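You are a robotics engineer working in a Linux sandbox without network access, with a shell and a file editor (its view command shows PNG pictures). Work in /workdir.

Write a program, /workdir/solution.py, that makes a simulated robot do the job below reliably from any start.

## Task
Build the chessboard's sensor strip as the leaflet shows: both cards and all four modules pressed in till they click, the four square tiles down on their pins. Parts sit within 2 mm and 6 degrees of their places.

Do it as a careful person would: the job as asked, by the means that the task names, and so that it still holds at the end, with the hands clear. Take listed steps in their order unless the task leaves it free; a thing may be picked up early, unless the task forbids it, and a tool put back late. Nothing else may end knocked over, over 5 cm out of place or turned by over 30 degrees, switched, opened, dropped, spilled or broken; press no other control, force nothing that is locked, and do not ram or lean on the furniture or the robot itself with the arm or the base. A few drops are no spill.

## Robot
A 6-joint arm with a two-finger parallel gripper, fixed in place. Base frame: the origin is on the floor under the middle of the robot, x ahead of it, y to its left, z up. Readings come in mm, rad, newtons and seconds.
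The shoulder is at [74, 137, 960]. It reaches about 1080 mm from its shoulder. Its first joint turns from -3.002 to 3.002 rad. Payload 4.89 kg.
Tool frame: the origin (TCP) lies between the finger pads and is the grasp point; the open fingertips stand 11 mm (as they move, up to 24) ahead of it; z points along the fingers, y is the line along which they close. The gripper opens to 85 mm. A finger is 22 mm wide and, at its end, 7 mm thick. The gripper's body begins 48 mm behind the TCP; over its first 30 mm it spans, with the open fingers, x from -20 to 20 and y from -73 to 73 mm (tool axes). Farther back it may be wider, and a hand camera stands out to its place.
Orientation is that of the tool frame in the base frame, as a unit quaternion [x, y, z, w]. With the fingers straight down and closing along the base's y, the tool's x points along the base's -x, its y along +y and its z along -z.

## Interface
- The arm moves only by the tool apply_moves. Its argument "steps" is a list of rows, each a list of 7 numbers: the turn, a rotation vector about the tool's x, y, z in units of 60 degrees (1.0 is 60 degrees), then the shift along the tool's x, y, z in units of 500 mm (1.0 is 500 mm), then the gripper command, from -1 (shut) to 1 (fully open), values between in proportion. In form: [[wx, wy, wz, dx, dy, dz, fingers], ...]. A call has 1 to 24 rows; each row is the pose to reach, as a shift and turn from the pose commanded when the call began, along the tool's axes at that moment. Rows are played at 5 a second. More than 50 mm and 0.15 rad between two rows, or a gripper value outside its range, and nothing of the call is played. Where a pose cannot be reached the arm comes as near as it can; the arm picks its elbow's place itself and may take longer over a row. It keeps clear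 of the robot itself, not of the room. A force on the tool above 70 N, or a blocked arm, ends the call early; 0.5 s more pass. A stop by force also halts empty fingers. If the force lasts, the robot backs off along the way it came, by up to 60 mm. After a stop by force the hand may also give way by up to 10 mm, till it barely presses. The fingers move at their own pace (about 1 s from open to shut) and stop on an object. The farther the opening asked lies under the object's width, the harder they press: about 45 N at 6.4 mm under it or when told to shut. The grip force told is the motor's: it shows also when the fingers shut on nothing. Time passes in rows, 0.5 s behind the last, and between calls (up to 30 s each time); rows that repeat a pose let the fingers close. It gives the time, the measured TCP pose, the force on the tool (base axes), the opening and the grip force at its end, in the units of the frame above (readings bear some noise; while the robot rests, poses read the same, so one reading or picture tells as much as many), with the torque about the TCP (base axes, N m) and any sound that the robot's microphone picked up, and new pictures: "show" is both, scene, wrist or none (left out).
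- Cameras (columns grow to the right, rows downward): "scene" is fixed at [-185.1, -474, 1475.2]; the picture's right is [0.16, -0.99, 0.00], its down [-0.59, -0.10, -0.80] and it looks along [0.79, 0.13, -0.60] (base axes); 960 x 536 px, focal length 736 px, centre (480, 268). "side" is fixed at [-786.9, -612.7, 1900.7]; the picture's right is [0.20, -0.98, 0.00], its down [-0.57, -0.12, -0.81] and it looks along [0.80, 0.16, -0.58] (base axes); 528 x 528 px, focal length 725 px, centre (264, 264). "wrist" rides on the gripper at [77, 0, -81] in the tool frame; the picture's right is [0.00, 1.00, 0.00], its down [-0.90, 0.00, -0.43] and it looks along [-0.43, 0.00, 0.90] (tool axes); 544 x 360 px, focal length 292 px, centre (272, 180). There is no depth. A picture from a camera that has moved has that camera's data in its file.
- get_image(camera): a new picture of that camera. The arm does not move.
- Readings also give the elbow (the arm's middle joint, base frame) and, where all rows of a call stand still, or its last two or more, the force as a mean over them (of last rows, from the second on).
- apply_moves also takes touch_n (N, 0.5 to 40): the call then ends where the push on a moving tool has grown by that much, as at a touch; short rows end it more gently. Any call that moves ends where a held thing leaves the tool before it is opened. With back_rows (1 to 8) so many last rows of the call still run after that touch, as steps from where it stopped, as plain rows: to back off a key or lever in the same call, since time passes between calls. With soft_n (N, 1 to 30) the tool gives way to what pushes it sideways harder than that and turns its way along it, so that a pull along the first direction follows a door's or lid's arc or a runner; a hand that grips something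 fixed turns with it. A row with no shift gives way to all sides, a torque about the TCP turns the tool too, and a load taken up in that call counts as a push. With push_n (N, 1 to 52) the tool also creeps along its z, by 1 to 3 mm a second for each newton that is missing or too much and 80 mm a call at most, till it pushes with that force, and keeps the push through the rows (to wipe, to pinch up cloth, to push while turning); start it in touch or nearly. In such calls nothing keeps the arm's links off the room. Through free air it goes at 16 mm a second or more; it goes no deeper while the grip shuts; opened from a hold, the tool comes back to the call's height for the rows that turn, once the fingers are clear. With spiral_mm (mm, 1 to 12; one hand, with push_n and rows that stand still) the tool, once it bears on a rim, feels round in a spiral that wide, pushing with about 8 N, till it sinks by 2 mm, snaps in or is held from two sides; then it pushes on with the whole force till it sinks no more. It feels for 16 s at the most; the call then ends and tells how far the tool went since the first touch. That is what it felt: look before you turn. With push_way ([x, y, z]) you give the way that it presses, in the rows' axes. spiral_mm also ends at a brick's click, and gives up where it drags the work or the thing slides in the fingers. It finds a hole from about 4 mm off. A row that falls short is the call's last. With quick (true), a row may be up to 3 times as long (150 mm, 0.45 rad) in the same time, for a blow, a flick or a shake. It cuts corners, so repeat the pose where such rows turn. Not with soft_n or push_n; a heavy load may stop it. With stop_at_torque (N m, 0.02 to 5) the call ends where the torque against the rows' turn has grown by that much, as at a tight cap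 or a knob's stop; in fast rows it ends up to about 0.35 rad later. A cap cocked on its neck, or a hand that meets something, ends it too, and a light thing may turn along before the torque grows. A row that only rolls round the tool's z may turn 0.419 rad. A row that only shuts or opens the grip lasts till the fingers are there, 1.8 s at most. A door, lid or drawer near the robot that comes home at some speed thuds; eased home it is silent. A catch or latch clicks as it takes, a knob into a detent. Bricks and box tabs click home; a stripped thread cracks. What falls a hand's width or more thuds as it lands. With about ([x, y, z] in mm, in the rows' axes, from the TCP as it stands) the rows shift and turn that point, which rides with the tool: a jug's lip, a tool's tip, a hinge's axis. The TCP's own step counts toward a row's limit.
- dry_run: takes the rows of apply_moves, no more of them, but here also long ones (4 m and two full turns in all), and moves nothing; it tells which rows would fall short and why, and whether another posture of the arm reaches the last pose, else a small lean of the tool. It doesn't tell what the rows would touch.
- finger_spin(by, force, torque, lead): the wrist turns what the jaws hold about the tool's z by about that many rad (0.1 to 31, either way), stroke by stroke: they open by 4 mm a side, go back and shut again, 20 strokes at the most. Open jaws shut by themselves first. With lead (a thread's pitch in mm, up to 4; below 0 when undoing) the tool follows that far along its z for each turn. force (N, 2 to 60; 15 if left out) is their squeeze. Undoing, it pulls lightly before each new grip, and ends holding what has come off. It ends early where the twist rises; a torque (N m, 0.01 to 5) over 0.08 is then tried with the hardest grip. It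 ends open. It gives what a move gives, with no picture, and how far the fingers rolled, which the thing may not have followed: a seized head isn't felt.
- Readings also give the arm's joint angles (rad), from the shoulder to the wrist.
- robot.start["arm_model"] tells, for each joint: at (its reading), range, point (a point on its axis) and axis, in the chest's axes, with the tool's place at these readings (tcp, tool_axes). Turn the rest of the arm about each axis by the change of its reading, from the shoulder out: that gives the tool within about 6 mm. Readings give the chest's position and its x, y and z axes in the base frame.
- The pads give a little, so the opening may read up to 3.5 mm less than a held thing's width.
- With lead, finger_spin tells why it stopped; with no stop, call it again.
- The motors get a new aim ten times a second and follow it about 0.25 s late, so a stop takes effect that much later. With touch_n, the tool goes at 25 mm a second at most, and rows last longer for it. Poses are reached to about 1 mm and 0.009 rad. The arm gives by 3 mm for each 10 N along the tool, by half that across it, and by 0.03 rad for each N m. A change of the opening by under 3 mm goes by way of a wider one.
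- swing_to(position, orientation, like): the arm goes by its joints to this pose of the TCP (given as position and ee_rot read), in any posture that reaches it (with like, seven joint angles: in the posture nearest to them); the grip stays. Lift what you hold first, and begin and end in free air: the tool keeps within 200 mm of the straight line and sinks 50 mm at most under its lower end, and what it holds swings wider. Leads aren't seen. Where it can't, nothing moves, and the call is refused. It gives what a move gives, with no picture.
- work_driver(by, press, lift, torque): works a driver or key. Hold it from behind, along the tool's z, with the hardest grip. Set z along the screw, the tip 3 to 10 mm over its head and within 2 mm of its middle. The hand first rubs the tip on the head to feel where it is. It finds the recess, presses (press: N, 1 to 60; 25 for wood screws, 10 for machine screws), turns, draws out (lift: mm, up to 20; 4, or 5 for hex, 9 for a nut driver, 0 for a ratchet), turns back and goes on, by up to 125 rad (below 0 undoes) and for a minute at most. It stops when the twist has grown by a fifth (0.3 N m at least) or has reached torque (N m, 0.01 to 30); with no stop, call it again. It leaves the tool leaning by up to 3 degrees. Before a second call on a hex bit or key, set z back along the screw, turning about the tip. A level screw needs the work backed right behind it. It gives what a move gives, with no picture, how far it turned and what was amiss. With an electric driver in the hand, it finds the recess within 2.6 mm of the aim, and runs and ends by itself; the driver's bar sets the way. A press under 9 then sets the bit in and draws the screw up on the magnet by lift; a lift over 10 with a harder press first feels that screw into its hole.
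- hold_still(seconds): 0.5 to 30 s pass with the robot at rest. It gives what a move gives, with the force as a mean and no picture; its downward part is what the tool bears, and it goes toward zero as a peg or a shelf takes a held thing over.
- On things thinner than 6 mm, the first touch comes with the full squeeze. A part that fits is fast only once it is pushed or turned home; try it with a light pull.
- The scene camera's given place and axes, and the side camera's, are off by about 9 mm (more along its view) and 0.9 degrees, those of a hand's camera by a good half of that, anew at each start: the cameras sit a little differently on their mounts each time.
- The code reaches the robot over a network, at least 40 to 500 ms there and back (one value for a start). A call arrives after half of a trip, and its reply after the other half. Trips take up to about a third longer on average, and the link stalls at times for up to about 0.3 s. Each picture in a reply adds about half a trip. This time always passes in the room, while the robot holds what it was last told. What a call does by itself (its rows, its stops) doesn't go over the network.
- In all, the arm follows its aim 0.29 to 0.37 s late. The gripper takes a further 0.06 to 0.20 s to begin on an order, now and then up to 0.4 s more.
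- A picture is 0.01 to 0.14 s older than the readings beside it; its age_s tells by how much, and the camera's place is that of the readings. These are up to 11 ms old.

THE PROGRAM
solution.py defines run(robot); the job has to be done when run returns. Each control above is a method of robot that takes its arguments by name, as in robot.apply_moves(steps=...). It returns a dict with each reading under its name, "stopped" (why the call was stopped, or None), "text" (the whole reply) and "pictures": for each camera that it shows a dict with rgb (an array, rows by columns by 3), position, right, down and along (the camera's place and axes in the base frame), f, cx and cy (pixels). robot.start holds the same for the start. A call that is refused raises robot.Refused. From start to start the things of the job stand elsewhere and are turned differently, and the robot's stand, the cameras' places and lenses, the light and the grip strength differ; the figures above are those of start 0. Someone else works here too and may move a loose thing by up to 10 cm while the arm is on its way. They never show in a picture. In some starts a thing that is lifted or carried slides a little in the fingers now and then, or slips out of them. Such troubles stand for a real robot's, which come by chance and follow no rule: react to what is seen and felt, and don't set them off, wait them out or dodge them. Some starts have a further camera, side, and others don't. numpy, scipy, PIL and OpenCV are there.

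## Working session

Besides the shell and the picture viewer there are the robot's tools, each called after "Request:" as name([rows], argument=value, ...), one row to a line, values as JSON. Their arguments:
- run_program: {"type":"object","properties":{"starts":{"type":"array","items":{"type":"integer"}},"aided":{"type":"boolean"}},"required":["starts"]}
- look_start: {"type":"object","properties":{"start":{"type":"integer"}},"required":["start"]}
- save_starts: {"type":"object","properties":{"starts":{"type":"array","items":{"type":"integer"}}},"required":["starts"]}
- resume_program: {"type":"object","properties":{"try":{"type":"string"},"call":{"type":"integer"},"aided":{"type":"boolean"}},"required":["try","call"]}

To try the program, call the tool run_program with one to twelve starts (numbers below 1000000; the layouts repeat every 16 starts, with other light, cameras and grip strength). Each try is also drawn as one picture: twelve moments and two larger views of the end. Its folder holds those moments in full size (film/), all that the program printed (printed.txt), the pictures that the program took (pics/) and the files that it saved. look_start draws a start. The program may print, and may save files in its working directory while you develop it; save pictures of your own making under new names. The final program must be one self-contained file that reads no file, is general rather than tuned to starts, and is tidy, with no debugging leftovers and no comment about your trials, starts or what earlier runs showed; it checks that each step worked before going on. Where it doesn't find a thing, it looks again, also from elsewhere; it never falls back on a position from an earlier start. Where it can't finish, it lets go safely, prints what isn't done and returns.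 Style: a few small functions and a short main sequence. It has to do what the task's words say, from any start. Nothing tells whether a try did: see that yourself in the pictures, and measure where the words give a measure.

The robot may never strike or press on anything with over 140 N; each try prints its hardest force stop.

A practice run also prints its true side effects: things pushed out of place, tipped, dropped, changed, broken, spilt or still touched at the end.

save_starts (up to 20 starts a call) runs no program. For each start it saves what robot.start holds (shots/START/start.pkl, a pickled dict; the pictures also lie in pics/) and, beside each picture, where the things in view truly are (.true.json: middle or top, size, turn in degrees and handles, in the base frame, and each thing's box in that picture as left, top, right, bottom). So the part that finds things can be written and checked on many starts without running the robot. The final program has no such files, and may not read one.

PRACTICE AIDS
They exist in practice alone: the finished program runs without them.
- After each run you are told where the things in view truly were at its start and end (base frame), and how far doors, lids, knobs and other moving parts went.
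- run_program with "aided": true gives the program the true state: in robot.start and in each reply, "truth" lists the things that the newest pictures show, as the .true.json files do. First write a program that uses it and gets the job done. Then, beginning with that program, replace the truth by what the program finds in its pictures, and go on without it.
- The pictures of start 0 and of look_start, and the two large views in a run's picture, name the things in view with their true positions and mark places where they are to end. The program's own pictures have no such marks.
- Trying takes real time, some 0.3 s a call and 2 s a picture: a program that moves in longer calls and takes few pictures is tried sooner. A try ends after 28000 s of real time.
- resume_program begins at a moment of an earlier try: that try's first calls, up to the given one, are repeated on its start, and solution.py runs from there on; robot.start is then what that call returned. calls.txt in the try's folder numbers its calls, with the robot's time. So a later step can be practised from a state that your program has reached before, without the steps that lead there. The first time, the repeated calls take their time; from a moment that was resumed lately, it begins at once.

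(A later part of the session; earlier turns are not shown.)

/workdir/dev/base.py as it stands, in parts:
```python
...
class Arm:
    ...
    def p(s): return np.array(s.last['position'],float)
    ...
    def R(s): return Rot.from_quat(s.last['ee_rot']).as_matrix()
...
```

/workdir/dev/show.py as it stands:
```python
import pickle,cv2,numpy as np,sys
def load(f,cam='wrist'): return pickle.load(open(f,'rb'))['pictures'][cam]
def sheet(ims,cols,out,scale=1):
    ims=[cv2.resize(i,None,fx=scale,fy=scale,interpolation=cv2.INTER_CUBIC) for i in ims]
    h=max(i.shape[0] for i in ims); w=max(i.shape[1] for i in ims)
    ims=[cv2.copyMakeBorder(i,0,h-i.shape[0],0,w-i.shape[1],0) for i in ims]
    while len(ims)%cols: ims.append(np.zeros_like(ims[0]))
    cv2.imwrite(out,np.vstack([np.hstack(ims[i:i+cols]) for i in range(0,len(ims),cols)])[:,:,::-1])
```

View /workdir/pics/a.png

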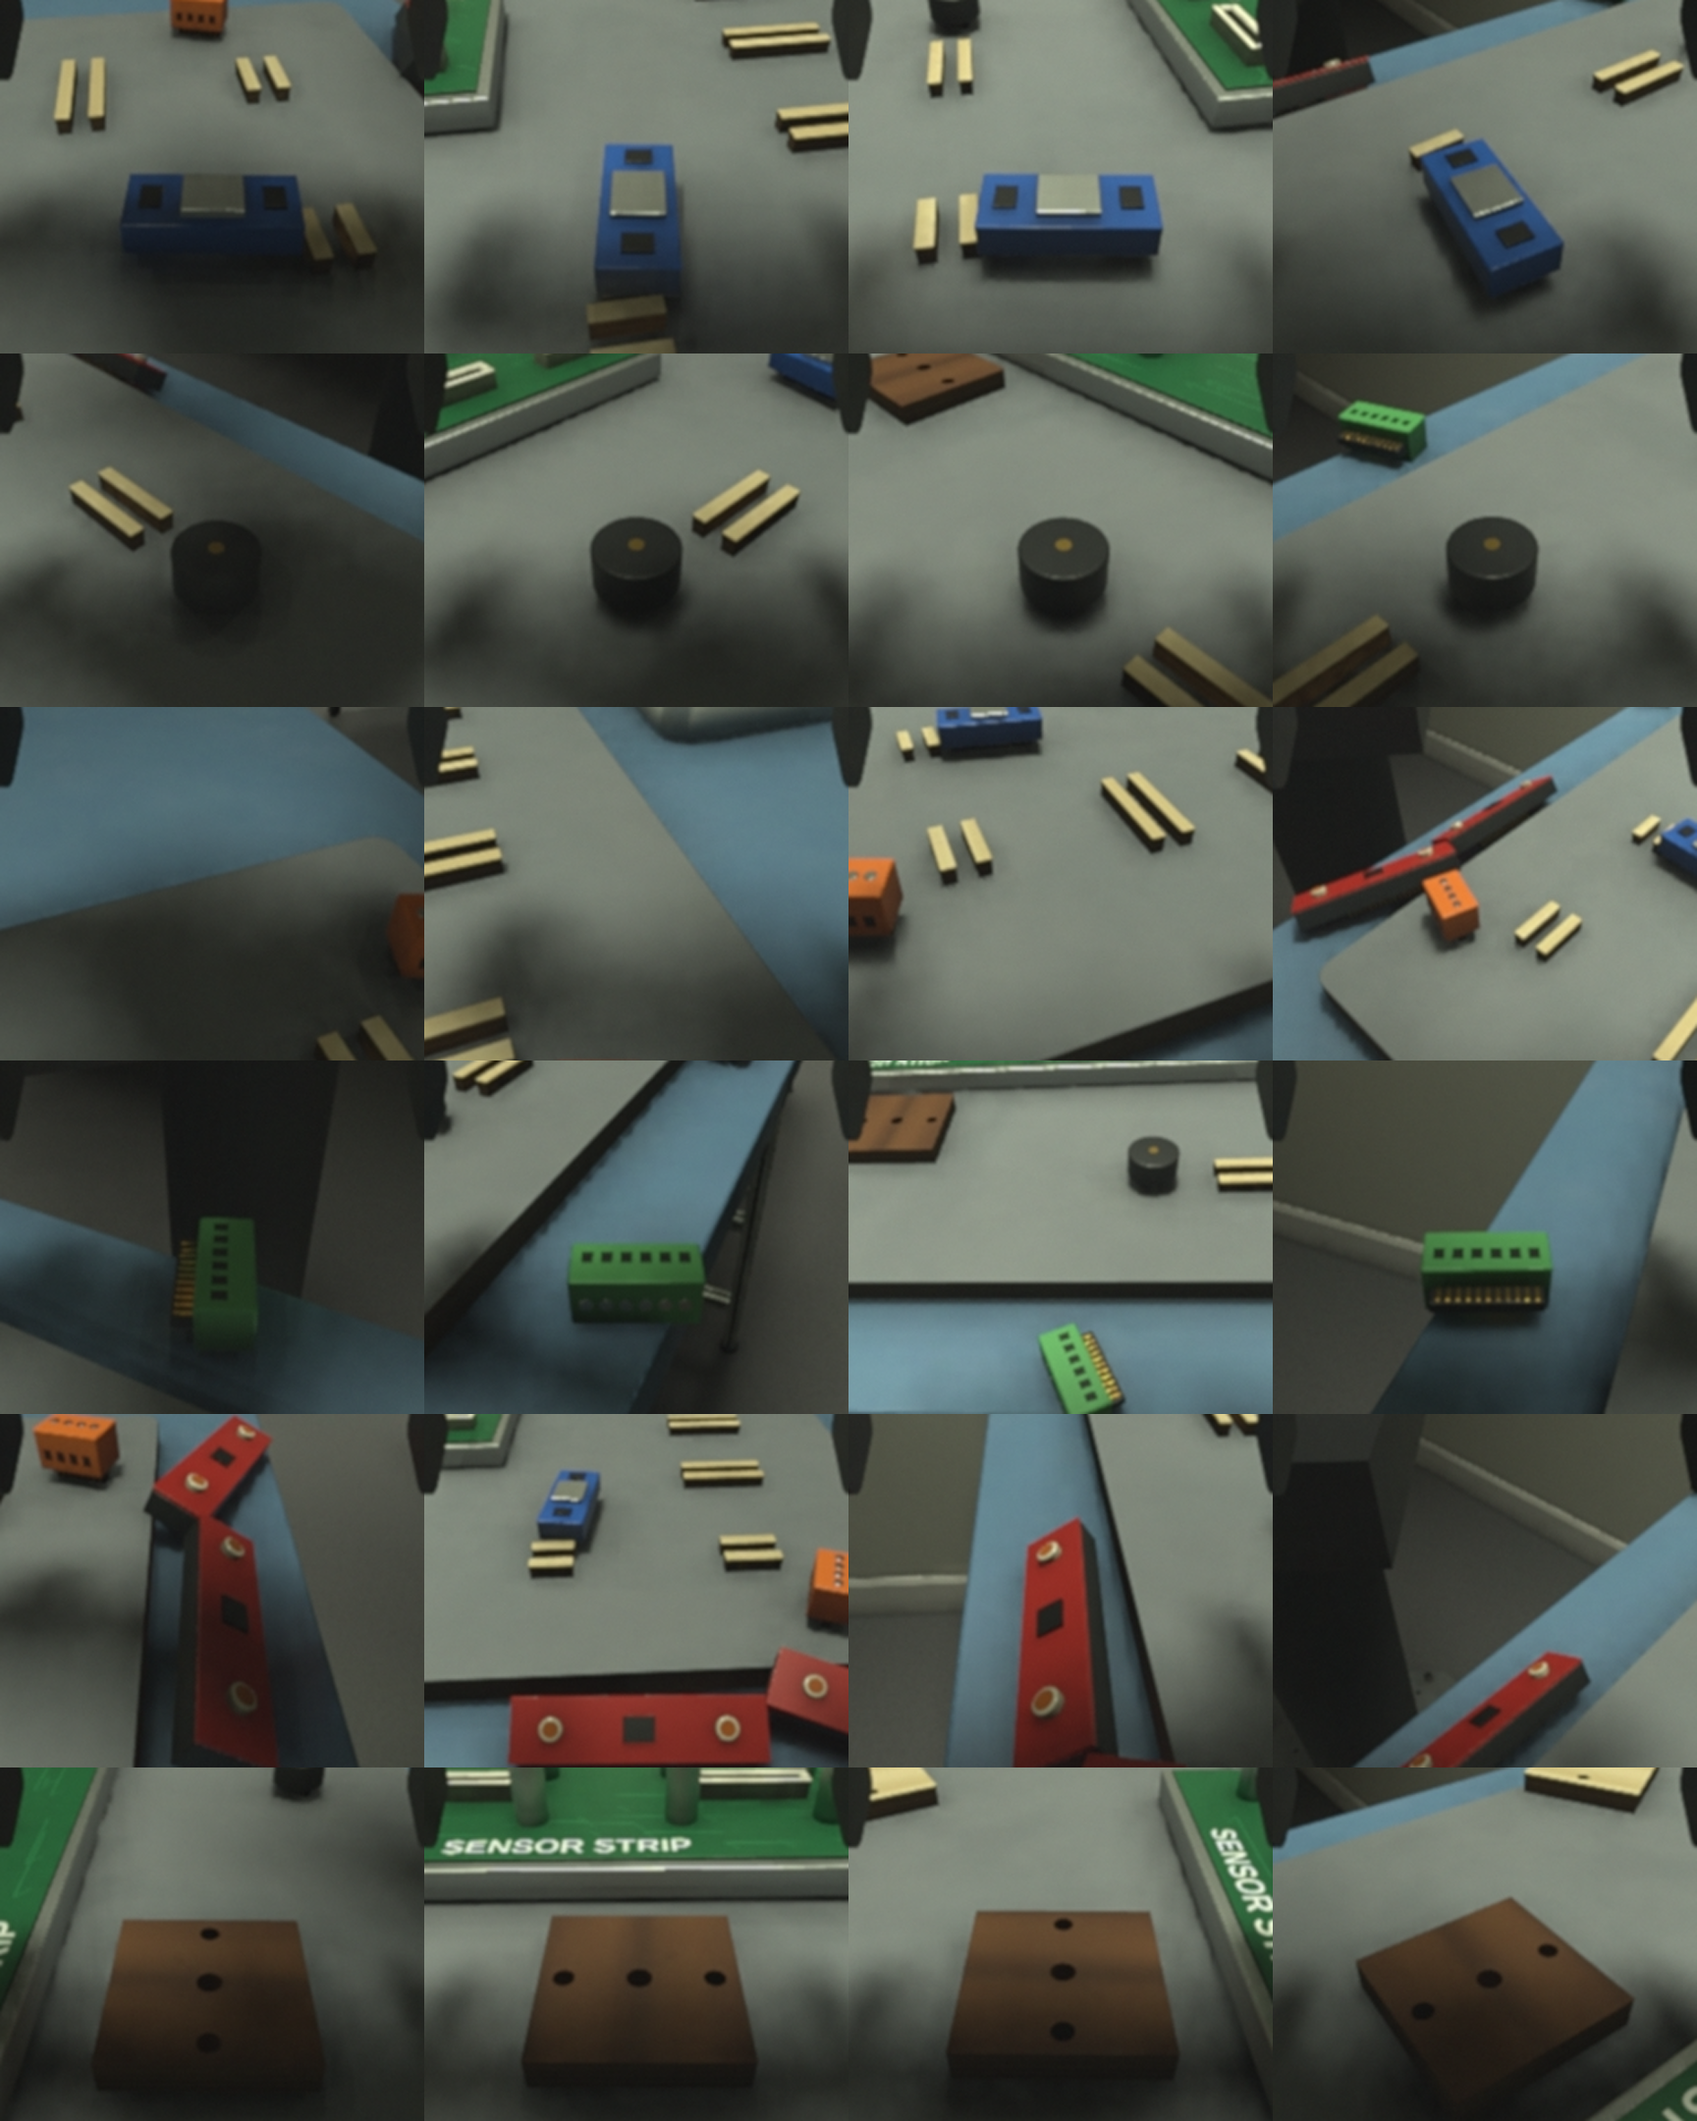

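```bash
cd /workdir; cat >> dev/show.py <<'E'
def project(pic,P):
    d=np.asarray(P,float)-pic['position']; z=d@pic['along']
    return np.stack([pic['cx']+pic['f']*(d@pic['right'])/z, pic['cy']+pic['f']*(d@pic['down'])/z],-1)
def rectify(pic,o,ex,ey,xr,yr,res=0.2,grid=10):
    xs=np.arange(xr[0],xr[1],res); ys=np.arange(yr[1],yr[0],-res)
    P=np.asarray(o)+xs[None,:,None]*np.asarray(ex)+ys[:,None,None]*np.asarray(ey)
    uv=project(pic,P).astype(np.float32)-0.5
    im=cv2.remap(pic['rgb'],uv[...,0],uv[...,1],cv2.INTER_CUBIC).copy()
    if grid:
        for x in np.arange(np.ceil(xr[0]/grid)*grid,xr[1],grid):
            i=int(round((x-xr[0])/res)); cv2.line(im,(i,0),(i,8),(255,255,0)); cv2.putText(im,f'{x:.0f}',(i+2,18),0,0.35,(255,255,0))
            for y in np.arange(np.ceil(yr[0]/grid)*grid,yr[1],grid):
                cv2.circle(im,(i,int(round((yr[1]-y)/res))),1,(255,0,255),-1)
        for y in np.arange(np.ceil(yr[0]/grid)*grid,yr[1],grid):
            j=int(round((yr[1]-y)/res)); cv2.putText(im,f'{y:.0f}',(2,j+4),0,0.35,(255,255,0))
    return im
E
python3 - <<'E'
import sys; sys.path.insert(0,'dev')
from show import *
d='runs/004_start2/'
u=np.array([-1,-1,0])/2**.5; v=np.array([1,-1,0])/2**.5
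ims=[rectify(load(d+f'top_{w}.pkl'),[546,-297,768],u,v,(w-90,w+90),(-60,60),0.2) for w in (-140,0,140)]
ims.append(cv2.resize(load(d+'obl_0.pkl')['rgb'][::-1,::-1][140:350,180:500],None,fx=2.8,fy=2.8,interpolation=cv2.INTER_CUBIC))
sheet(ims,2,'pics/a.png')
r=pickle.load(open(d+'top_0.pkl','rb')); print({k:v for k,v in r['pictures']['wrist'].items() if k!='rgb'}); print(r['text']); print([k for k in r])
from scipy.spatial.transform import Rotation as Rot
for f in ['top_0','top_70','obl_0','leaf_all','leaf_1_0']:
    r=pickle.load(open(d+f+'.pkl','rb')); p=r['pictures']['wrist']; R=Rot.from_quat(r['ee_rot']).as_matrix()
    print(R.T@(p['position']-r['position']), (R.T@np.array([p['right'],p['down'],p['along']]).T).T.round(4).ravel())
E
```

```text
{'position': array([ 546.9, -296.8,  931.6]), 'right': array([0.7065, 0.7077, 0.0012]), 'down': array([ 0.7077, -0.7065, -0.0023]), 'along': array([-8.0e-04,  2.4e-03, -1.0e+00]), 'f': 292.0, 'cx': 272.0, 'cy': 180.0, 'age_s': 0.097}
clock: 27.7
position: [570.7, -321.2, 824.6]
ee_rot: [0.372, 0.901, 0.085, -0.205]
contact_force: [-0.3, 0.3, -0.3]
torque: [0.02, 0.0, 0.02]
opening: 85.0
finger_force: 0.0
joint angles: [-0.785, 0.682, 0.0, 1.436, 1.67, 1.571, -0.002]
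elbow: [253.1, -182.8, 1290.3]
joints allow a turn about the tool's z of: [2.967, -2.967]
chest position: [0.0, 0.0, 959.9]
chest axes: [[1.0, 0.0, 0.0], [0.0, 1.0, 0.0], [0.0, 0.0, 1.0]]
['stopped', 'text', 'clock', 'position', 'ee_rot', 'contact_force', 'torque', 'opening', 'finger_force', 'joint angles', 'elbow', "joints allow a turn about the tool's z of", 'chest position', 'chest axes', 'truth', 'pictures']
[ 77.04221705   0.56674781 -81.7005238 ] [-9.000e-04  1.000e+00 -1.100e-03 -9.024e-01 -1.300e-03 -4.308e-01
 -4.309e-01  5.000e-04  9.024e-01]
[ 77.21570012   0.60033645 -81.75766172] [-6.000e-04  1.000e+00 -1.800e-03 -9.025e-01 -1.300e-03 -4.306e-01
 -4.306e-01  1.300e-03  9.026e-01]
[ 76.90910394   0.93526546 -81.64713718] [-9.0000e-04  1.0001e+00 -5.0000e-04 -9.0260e-01 -1.1000e-03 -4.3050e-01
 -4.3050e-01  0.0000e+00  9.0260e-01]
[ 76.84882774   0.4415404  -81.96793713] [-1.000e-04  1.000e+00 -1.600e-03 -9.028e-01 -7.000e-04 -4.302e-01
 -4.302e-01  1.400e-03  9.027e-01]
[ 76.68711579   0.58221753 -81.63729108] [-6.000e-04  1.000e+00 -2.300e-03 -9.030e-01 -1.500e-03 -4.296e-01
 -4.296e-01  1.800e-03  9.031e-01]
```

View /workdir/pics/a.png

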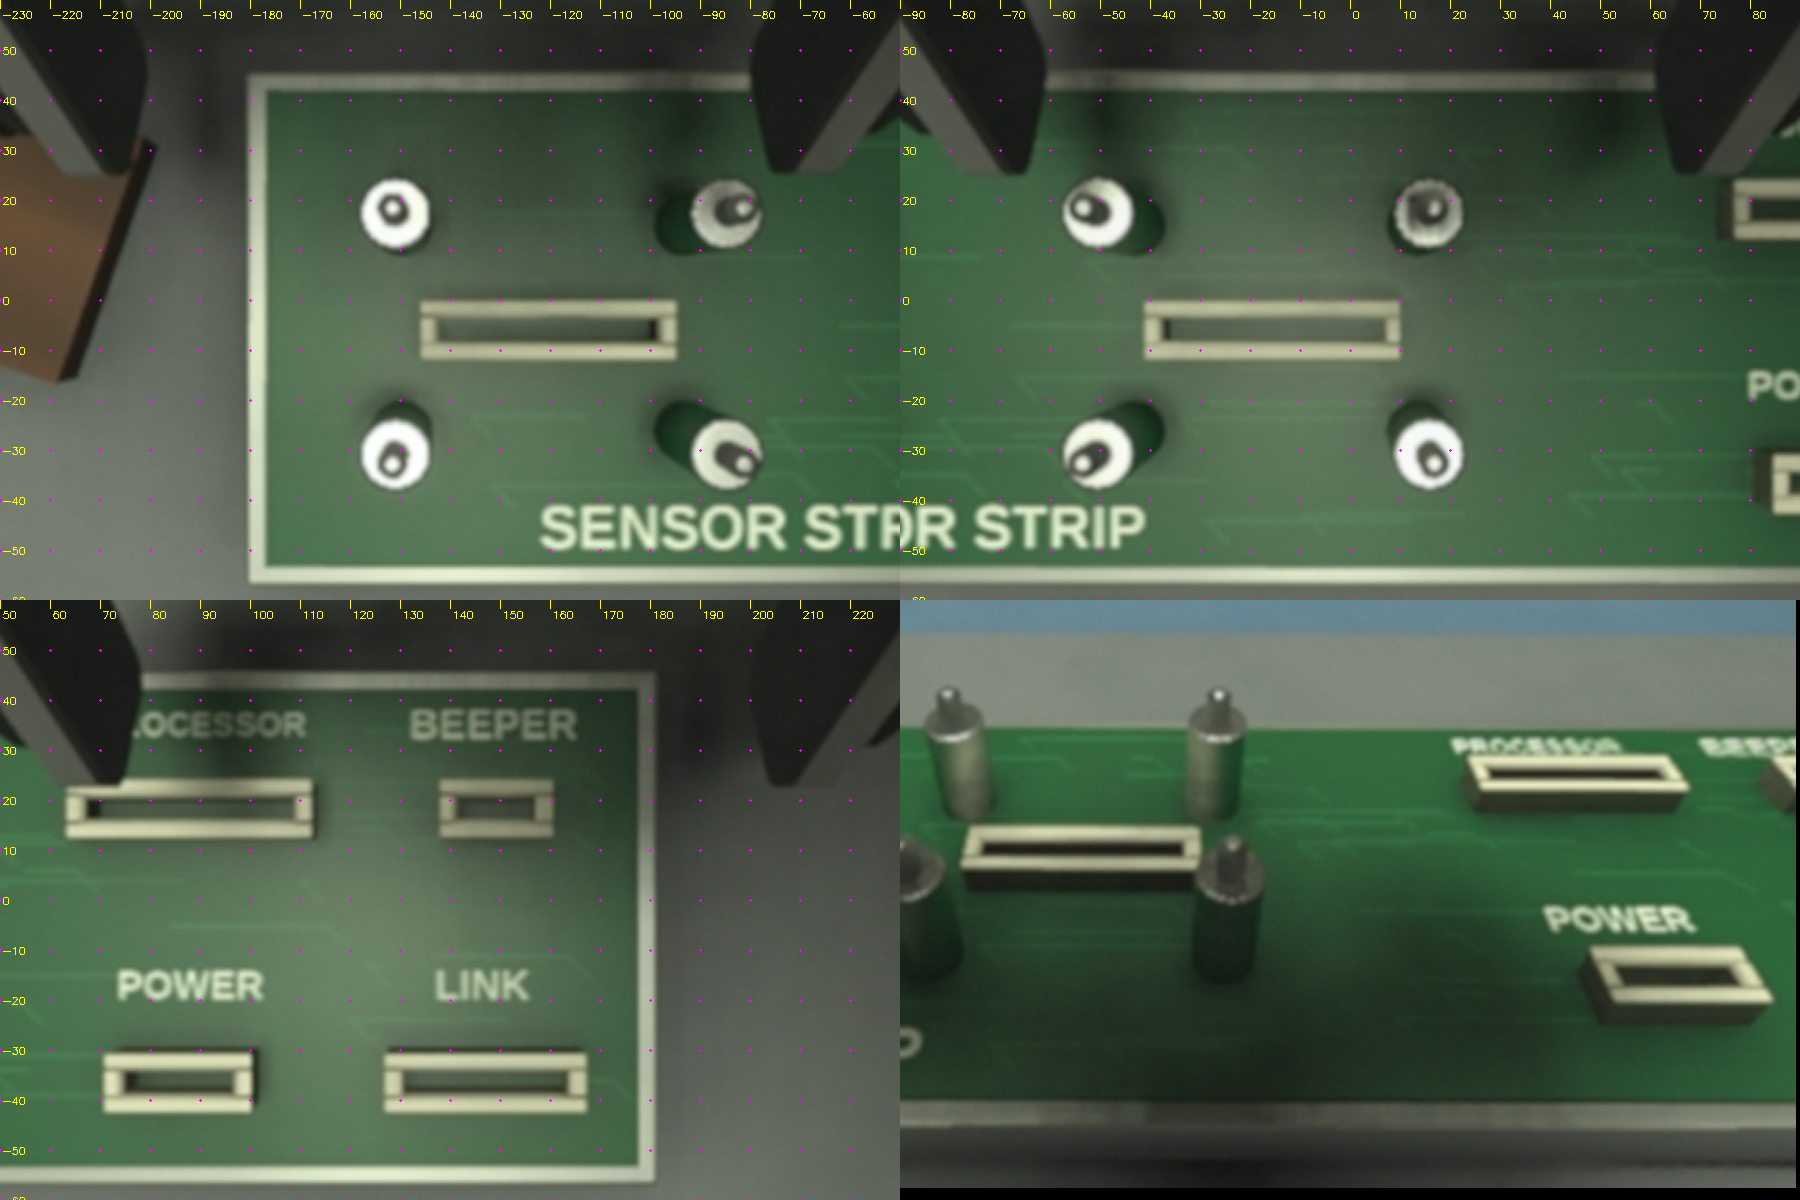

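```bash
cd /workdir; cat > dev/geom.py <<'E'
import itertools

import cv2
import numpy as np
from scipy import ndimage
from scipy.optimize import least_squares
from scipy.spatial.transform import Rotation

EX, EY, EZ = np.eye(3)


# ---------------------------------------------------------------- poses (4 x 4 matrices, mm)

def pose(at=(0, 0, 0), axes=None):
    out = np.eye(4)
    out[:3, 3] = at
    if axes is not None:
        out[:3, :3] = axes
    return out


def turn(axis, degrees):
    return pose(axes=Rotation.from_rotvec(np.radians(degrees) * np.asarray(axis, float)).as_matrix())


def nudge(six):
    """The pose for a shift (mm) and a rotation vector (rad)."""
    return pose(six[:3], Rotation.from_rotvec(six[3:]).as_matrix())


def six_of(move):
    return np.r_[move[:3, 3], Rotation.from_matrix(move[:3, :3]).as_rotvec()]


def inv(p):
    return pose(-p[:3, :3].T @ p[:3, 3], p[:3, :3].T)


def carry(p, points):
    return points @ p[:3, :3].T + p[:3, 3]


def unit(v):
    return v / (np.linalg.norm(v, axis=-1, keepdims=True) + 1e-12)


def angle(a, b):
    return np.degrees(np.arccos(np.clip(np.sum(unit(a) * unit(b), -1), -1, 1)))


def gap(a, b):
    """Distance (mm) and angle (degrees) between two poses."""
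    six = six_of(inv(a) @ b)
    return np.linalg.norm(six[:3]), np.degrees(np.linalg.norm(six[3:]))


def spread(low, high, step):
    count = max(1, int(round((high - low) / step)))
    return low + (np.arange(count) + 0.5) * (high - low) / count


# ---------------------------------------------------------------- shapes

class Shape:
    """A rigid thing as solids, sampled edges and sampled coloured skin."""

    def __init__(self, step=2.0):
        self.step, self.solids, self._edges, self._skin = step, [], [], []

    def edge(self, at, along, face, other, smooth=False, bright=(0, 0, 0)):
        """Edge points between two faces; bright points to the lighter side, where that is known."""
        at = np.atleast_2d(at)
        columns = [np.broadcast_to(c, at.shape) for c in (at, along, face, other, bright)]
        self._edges.append(np.hstack(columns + [np.full((len(at), 1), smooth)]))

    def line(self, a, b, face, other, **more):
        length = np.linalg.norm(b - a)
        margin = min(0.8, length / 3)
        self.edge(a + spread(margin, length - margin, self.step)[:, None] * unit(b - a), unit(b - a), face, other, **more)

    def outline(self, middle, half, face=EZ, bright=0):
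        """A flat rectangle's border; bright is 1 if it is lighter than what lies round it, -1 if darker."""
        middle, half = np.array(middle, float), np.array(half, float)
        i, j = np.nonzero(np.abs(face) < 0.5)[0]
        for (a, b), side in itertools.product(((i, j), (j, i)), (-1, 1)):
            out, run = side * np.eye(3)[a], np.eye(3)[b] * half[b]
            self.line(middle + out * half[a] - run, middle + out * half[a] + run, face, face, bright=-bright * out)

    def ring(self, middle, radius, face=EZ, rim=False, bright=0):
        a = spread(0, 2 * np.pi, min(0.6, self.step / radius))
        out = np.c_[np.cos(a), np.sin(a), 0 * a]
        self.edge(middle + radius * out, np.cross(EZ, out), face, out if rim else face, bright=-bright * out)

    def solid(self, low, high, round_=False):
        low, high = np.array(low, float), np.array(high, float)
        self.solids.append(((low + high) / 2, (high - low) / 2, round_))
        return self.solids[-1][:2]

    def done(self):
        e = np.vstack(self._edges)
        self.at, self.along, self.face, self.other, self.bright = (e[:, k:k + 3] for k in range(0, 15, 3))
        self.smooth = e[:, 15] > 0
        return self


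def blocked(solids, eye, points, slack=0.3):
    """Which points are hidden from the eye by a solid (all in one frame)."""
    ray = points - eye
    ray = np.where(np.abs(ray) < 1e-9, 1e-9, ray)
    end = 1 - slack / np.linalg.norm(ray, axis=-1)
    hidden = np.zeros(ray.shape[:-1], bool)
    for middle, half, round_ in solids:
        half, start = np.maximum(half - slack / 3, 0.01), eye - middle
        a, b = (-half - start) / ray, (half - start) / ray
        near, far = np.minimum(a, b), np.maximum(a, b)
        if round_:
            qa, qb = np.sum(ray[..., :2] ** 2, -1), np.sum(ray[..., :2] * start[..., :2], -1)
            root = np.sqrt(np.maximum(qb ** 2 - qa * (np.sum(start[..., :2] ** 2, -1) - half[0] ** 2), 0))
            near[..., 0], far[..., 0] = (-qb - root) / qa, (-qb + root) / qa
        near, far = near.max(-1), far.min(-1)
        hidden |= (near < far) & (near < end) & (far > 0)
    return hidden
E
cat > dev/fit0.py <<'E'
import sys,pickle; sys.path.insert(0,'/workdir/dev')
from geom import *
class V:
    def __init__(s,rep,cam='wrist'):
        p=rep['pictures'][cam]; s.rgb=p['rgb']; s.im=p['rgb'].astype(np.float32); s.f=p['f']; s.c=np.array([p['cx'],p['cy']])
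        s.given=pose(p['position'],Rotation.from_matrix(np.array([p['right'],p['down'],p['along']]).T).as_matrix())
        s.tool=pose(rep['position'],Rotation.from_quat(rep['ee_rot']).as_matrix()); s.opening=rep['opening']; s.k1=0
    def proj(s,P):
        n=P[...,:2]/P[...,2:]
        return s.c-0.5+s.f*n*(1+s.k1*np.sum(n*n,-1,keepdims=True))
def fingers(w):
    out=[]
    for sg in(-1,1):
        out+= [(np.array([0,sg*(w/2+5),0.]),np.array([12.5,6.5,26]),False),(np.array([0,sg*(w/2+12),-35.]),np.array([21,20,24]),False)]
    return out
def measure(v,cam,shape,P,reach,idx_only=False,fing=True):
    rel=inv(cam)@P; eye=inv(rel)[:3,3]; to=unit(eye-shape.at)
    a,b=np.sum(to*shape.face,1),np.sum(to*shape.other,1)
    vis=np.where(shape.smooth,a*b<0,np.maximum(a,b)>0.12)&~blocked(shape.solids,eye,shape.at)
    if fing:
        tp=inv(v.tool)@P
        vis&=~blocked(fingers(v.opening),(inv(v.tool)@cam)[:3,3],carry(tp,shape.at))
    Q=carry(rel,shape.at); vis&=Q[:,2]>20
    uv=v.proj(Q); h,w=v.im.shape[:2]
    vis&=(uv[:,0]>reach+3)&(uv[:,0]<w-reach-4)&(uv[:,1]>reach+3)&(uv[:,1]<h-reach-4)
    i=np.nonzero(vis)[0]; uv=uv[i]
    if not len(i): return i,uv,uv,np.zeros(0)
    t=unit(v.proj(carry(rel,shape.at[i]+0.1*shape.along[i]))-uv); n=np.c_[-t[:,1],t[:,0]]
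    pol=np.sign(np.sum((v.proj(carry(rel,shape.at[i]+0.1*shape.bright[i]))-uv)*n,1))
    s=np.arange(-reach-1.5,reach+1.51,0.5)
    xy=(uv[:,None,None]+s[None,:,None,None]*n[:,None,None]+np.array([-1,0,1.])[None,None,:,None]*t[:,None,None]).astype(np.float32)
    pr=cv2.remap(v.im,xy[...,0].reshape(len(i),-1),xy[...,1].reshape(len(i),-1),cv2.INTER_CUBIC).reshape(len(i),len(s),3,3).mean(2)
    g=pr[:,3:]-pr[:,:-3]; s=(s[3:]+s[:-3])/2
    m=np.where(pol[:,None]==0,np.linalg.norm(g,axis=2),np.maximum(g.sum(2)*pol[:,None],0)/3**.5)
    peak=(m[:,1:-1]>=m[:,:-2])&(m[:,1:-1]>m[:,2:])
    k=np.argmax(peak*m[:,1:-1]*np.exp(-(s[1:-1]/reach)**2),1)+1; r=np.arange(len(i))
    l,c,rr=m[r,k-1],m[r,k],m[r,k+1]
    off=s[k]+0.25*np.clip((l-rr)/(l-2*c+rr-1e-6),-1,1)
    ok=peak[r,k-1]&(c>6)
    return i[ok],(uv+off[:,None]*n)[ok],n[ok],np.minimum(1,c/25)[ok]
def draw(v,cam,shape,P,k=2):
    im=cv2.resize(v.rgb,None,fx=k,fy=k,interpolation=cv2.INTER_CUBIC)
    i,q,n,w=measure(v,cam,shape,P,2)
    for p in v.proj(carry(inv(cam)@P,shape.at[i])): cv2.circle(im,tuple(int(round(x)) for x in (p+.5)*k-.5),0,(255,0,255),-1)
    return im
E
cat > dev/carrier_fit.py <<'E'
from fit0 import *
from show import sheet
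D0=dict(deck=14,px=177,py=47,sz=21,sw=5.6,wall=3.1,x1=-122,x2=-14,l1=24.5,x3=90,l3=24,x4=149,l4=11,x5=87,l5=14.5,x6=147,l6=20,y3=23,y5=-30,y1=0,p0=-149,pp=54,pyy=20,pr=5.5,pz=40,ox=180,oy=50,oz=13)
def mk(D,D0=D0):
    s=Shape(1e9); step=3
    def outl(mid,half,b,n):
        mid=np.array(mid,float)
        for a,bb in((0,1),(1,0)):
            for sd in(-1,1):
                out=sd*np.eye(3)[a]; t=np.linspace(-1,1,n[bb]+2)[1:-1] if n[bb]>1 else np.zeros(1)
                s.edge(mid+out*half[a]+t[:,None]*np.eye(3)[bb]*half[bb],np.eye(3)[bb],EZ,EZ,bright=-b*out)
    outl((0,0,D['deck']),(D['px'],D['py']),-1,(80,25))
    outl((0,0,D['oz']),(D['ox'],D['oy']),1,(40,12))
    for x,y,l in(('x1','y1','l1'),('x2','y1','l1'),('x3','y3','l3'),('x4','y3','l4'),('x5','y5','l5'),('x6','y5','l6')):
        m=(D[x],D[y],D['sz']); outl(m,(D[l],D['sw']),1,(int(D0[l]*.6),3)); outl(m,(D[l]-D['wall'],D['sw']-D['wall']),-1,(int(D0[l]*.5),1))
    for k in range(4):
        for sg in(-1,1):
            c=np.array([D['p0']+k*D['pp'],sg*D['pyy'],D['pz']]); a=np.arange(16)*np.pi/8; out=np.c_[np.cos(a),np.sin(a),0*a]
            s.edge(c+D['pr']*out,np.cross(EZ,out),EZ,EZ)
            s.solid(c-[D['pr'],D['pr'],30],c+[D['pr'],D['pr'],0],True); s.solid(c-[2.5,2.5,0],c+[2.5,2.5,8],True)
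    return s.done()
if __name__=='__main__':
  d='/workdir/runs/004_start2/'
  vs=[V(pickle.load(open(d+f'{j}_{w}.pkl','rb'))) for j in('top','obl') for w in(-140,-70,0,70,140)]
  P0=pose((546,-297,754))@turn(EZ,-135)
  keys=list(D0); x=np.zeros(6+2+len(keys)+1)
  def un(x):
    D={k:D0[k]+x[8+i] for i,k in enumerate(keys)}
    for v in vs: v.k1=x[-1]*0.01
    return nudge(x[:6]*[1,1,1,.01,.01,.01]),P0@pose((0,x[6],0))@turn(EZ,x[7]),D
  for it,reach in enumerate((14,8,5,4,3,2,2,2)):
    H,P,D=un(x); sh=mk(D)
    ms=[measure(v,v.given@H,sh,P,reach) for v in vs]
    pw=np.r_[np.full(6,.05),0.5,.5,np.full(len(keys),30 if it<2 else .05),30 if it<5 else .01]
    def res(x):
        H,P,D=un(x); sh=mk(D)
        return np.concatenate([w*np.sum((v.proj(carry(inv(v.given@H)@P,sh.at[i]))-q)*n,1) for v,(i,q,n,w) in zip(vs,ms)])
    x=least_squares(lambda x:np.r_[res(x),pw*x],x,loss='soft_l1',f_scale=reach/6,max_nfev=15).x
    print(it,np.median(abs(res(x))),x[:8].round(2),x[-1])
  H,P,D=un(x); print({k:round(float(v),2) for k,v in D.items()})
  sheet([draw(v,v.given@H,mk(D),P) for v in (vs[0],vs[4],vs[6],vs[8])],2,'/workdir/pics/a.png',0.9)
E
cd dev; time python3 carrier_fit.py
```

```text
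0 1.1923937278907903 [-0.37 -0.25  1.97 -2.63  0.35  0.03 -0.51 -0.2 ] 0.029760981863348183
1 0.47493353881759304 [-0.16  1.1   3.41 -2.05  0.17 -0.03 -0.55  0.  ] 0.2531045221606394
2 0.3468830614246478 [-0.03  3.57  4.55 -0.68  0.14 -0.05 -0.64  0.  ] 0.047046251174495464
3 0.29897251697487925 [-0.04  4.28  4.85 -0.24  0.14 -0.05 -0.75  0.01] 0.013313200723050006
4 0.2714780150413503 [ 0.01  4.65  5.05 -0.04  0.11 -0.05 -0.69  0.01] 0.01724309197168885
5 0.2579814267070043 [ 0.01  4.99  5.08  0.06  0.11 -0.04 -0.51  0.01] 0.13934194607898157
6 0.25545055736478445 [ 0.03  5.04  5.1   0.06  0.1  -0.04 -0.47  0.01] 0.12100585993380213
7 0.25555917334559786 [ 0.03  5.05  5.1   0.06  0.1  -0.04 -0.46  0.01] 0.12618181974266426
{'deck': 14.96, 'px': 175.91, 'py': 46.02, 'sz': 23.29, 'sw': 1.66, 'wall': 3.35, 'x1': -122.43, 'x2': -14.51, 'l1': 23.4, 'x3': 91.95, 'l3': 22.42, 'x4': 147.95, 'l4': 10.38, 'x5': 90.01, 'l5': 13.37, 'x6': 145.98, 'l6': 18.34, 'y3': 25.67, 'y5': -24.15, 'y1': 3.8, 'p0': -149.34, 'pp': 53.94, 'pyy': 19.62, 'pr': 5.65, 'pz': 39.08, 'ox': 179.29, 'oy': 49.46, 'oz': 13.59}
real	0m35.158s
user	0m38.209s
sys	0m0.635s
```

```bash
cd /workdir/dev; sed -i 's/^D0=.*/D0=dict(deck=14,px=176,py=46,sz=22,sw=5.4,wall=3.1,x1=-122,x2=-14,l1=23.4,x3=92,l3=22.4,x4=148,l4=10.4,x5=90,l5=13.4,x6=146,l6=18.4,y3=22,y5=-28,y1=0,p0=-149,pp=54,pyy=19.5,pr=5.5,pz=39,ox=179.5,oy=49.5,oz=13)/; s/x=np.zeros(6+2+len(keys)+1)/x=np.zeros(6+2+len(keys)+1); x[:8]=[0,5,5,0,.1,0,-.46,0]/; s/(14,8,5,4,3,2,2,2)/(3,3,3,2,2,2)/; s/30 if it<2/30 if it<0/; s/30 if it<5/30 if it<3/' carrier_fit.py; time python3 carrier_fit.py
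```

```text
0 0.236579795134472 [ 0.01  5.02  5.07  0.05  0.11 -0.04 -0.47  0.01] 0.013713064442311693
1 0.22935906432016265 [ 0.04  5.05  5.05  0.05  0.09 -0.04 -0.44  0.01] 0.01657849990919477
2 0.22947261806290503 [ 0.04  5.05  5.05  0.05  0.09 -0.04 -0.45  0.01] 0.01693490035282039
3 0.22253080604652528 [ 0.05  5.1   5.    0.07  0.09 -0.04 -0.42  0.01] 0.12843775255991668
4 0.2222309037230591 [ 0.06  5.1   5.01  0.06  0.08 -0.04 -0.42  0.01] 0.11907957417285012
5 0.2234151538943536 [ 0.07  5.09  5.01  0.06  0.08 -0.04 -0.42  0.01] 0.11989352724200629
{'deck': 14.95, 'px': 175.96, 'py': 46.05, 'sz': 23.37, 'sw': 5.38, 'wall': 3.25, 'x1': -122.39, 'x2': -14.49, 'l1': 23.4, 'x3': 91.94, 'l3': 22.4, 'x4': 147.92, 'l4': 10.39, 'x5': 90.0, 'l5': 13.4, 'x6': 145.94, 'l6': 18.35, 'y3': 21.95, 'y5': -27.95, 'y1': 0.0, 'p0': -149.37, 'pp': 53.95, 'pyy': 19.63, 'pr': 5.66, 'pz': 39.13, 'ox': 179.33, 'oy': 49.49, 'oz': 13.59}
real	0m9.715s
user	0m11.880s
sys	0m0.263s
```

View /workdir/pics/a.png

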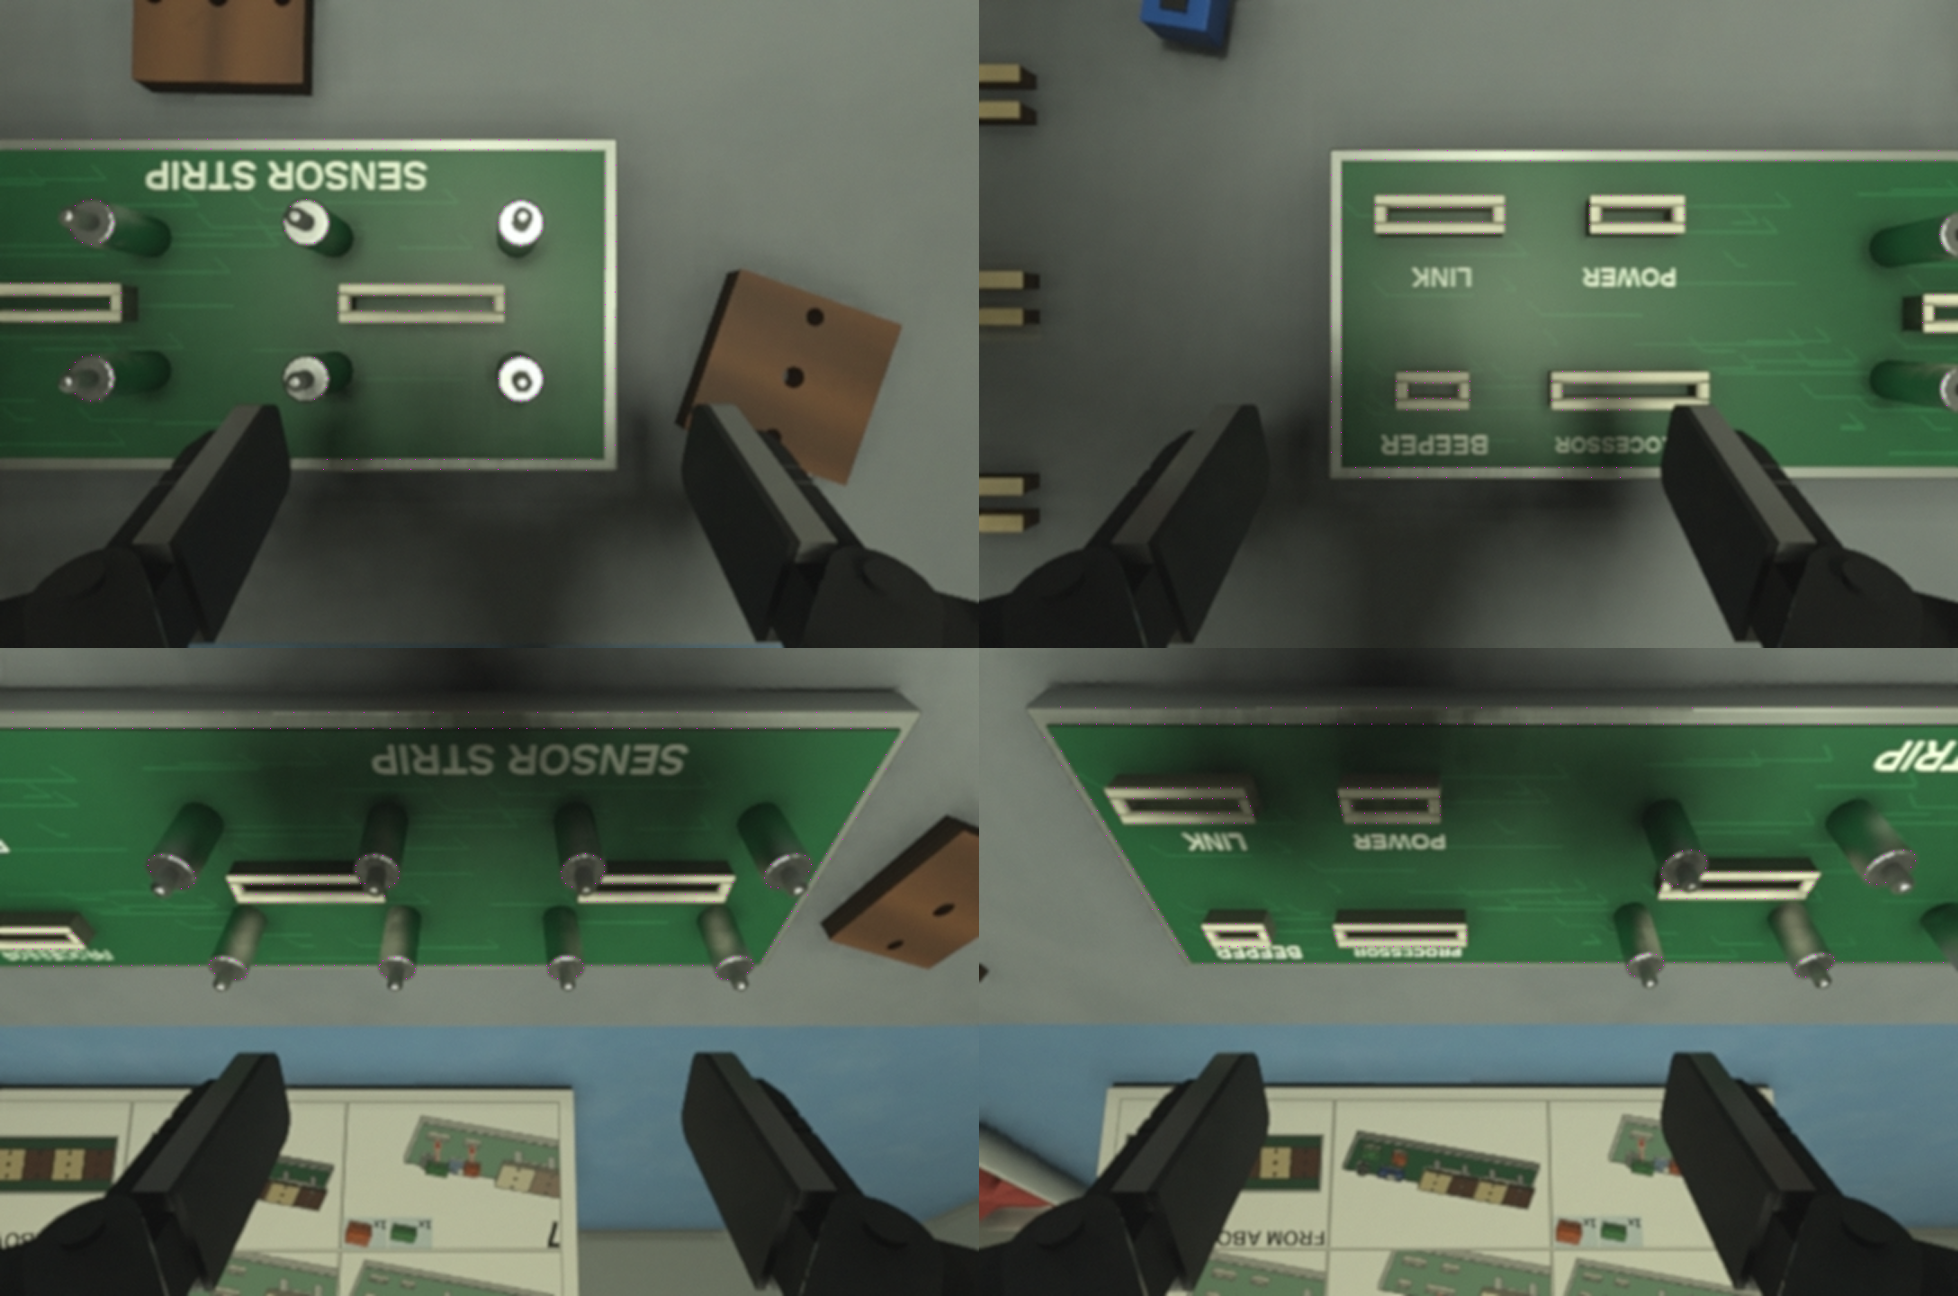

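```bash
cd /workdir
python3 - <<'E'
import sys; sys.path.insert(0,'dev')
from show import *
from scipy.spatial.transform import Rotation as Rot
ims=[]
for s in (3,5,13,15,4,2):
    d=pickle.load(open(f'shots/{s}/start.pkl','rb')); p=d['pictures']['scene']; R=Rot.from_quat(d['ee_rot']).as_matrix()
    ex=R[:,0] if s not in(4,2) else R[:,1]
    ims.append(rectify(p,d['position'],ex,-R[:,2],(-150,150),(-40,300),0.6,20))
sheet(ims,3,'pics/a.png')
E
```

```text
(no output)
```

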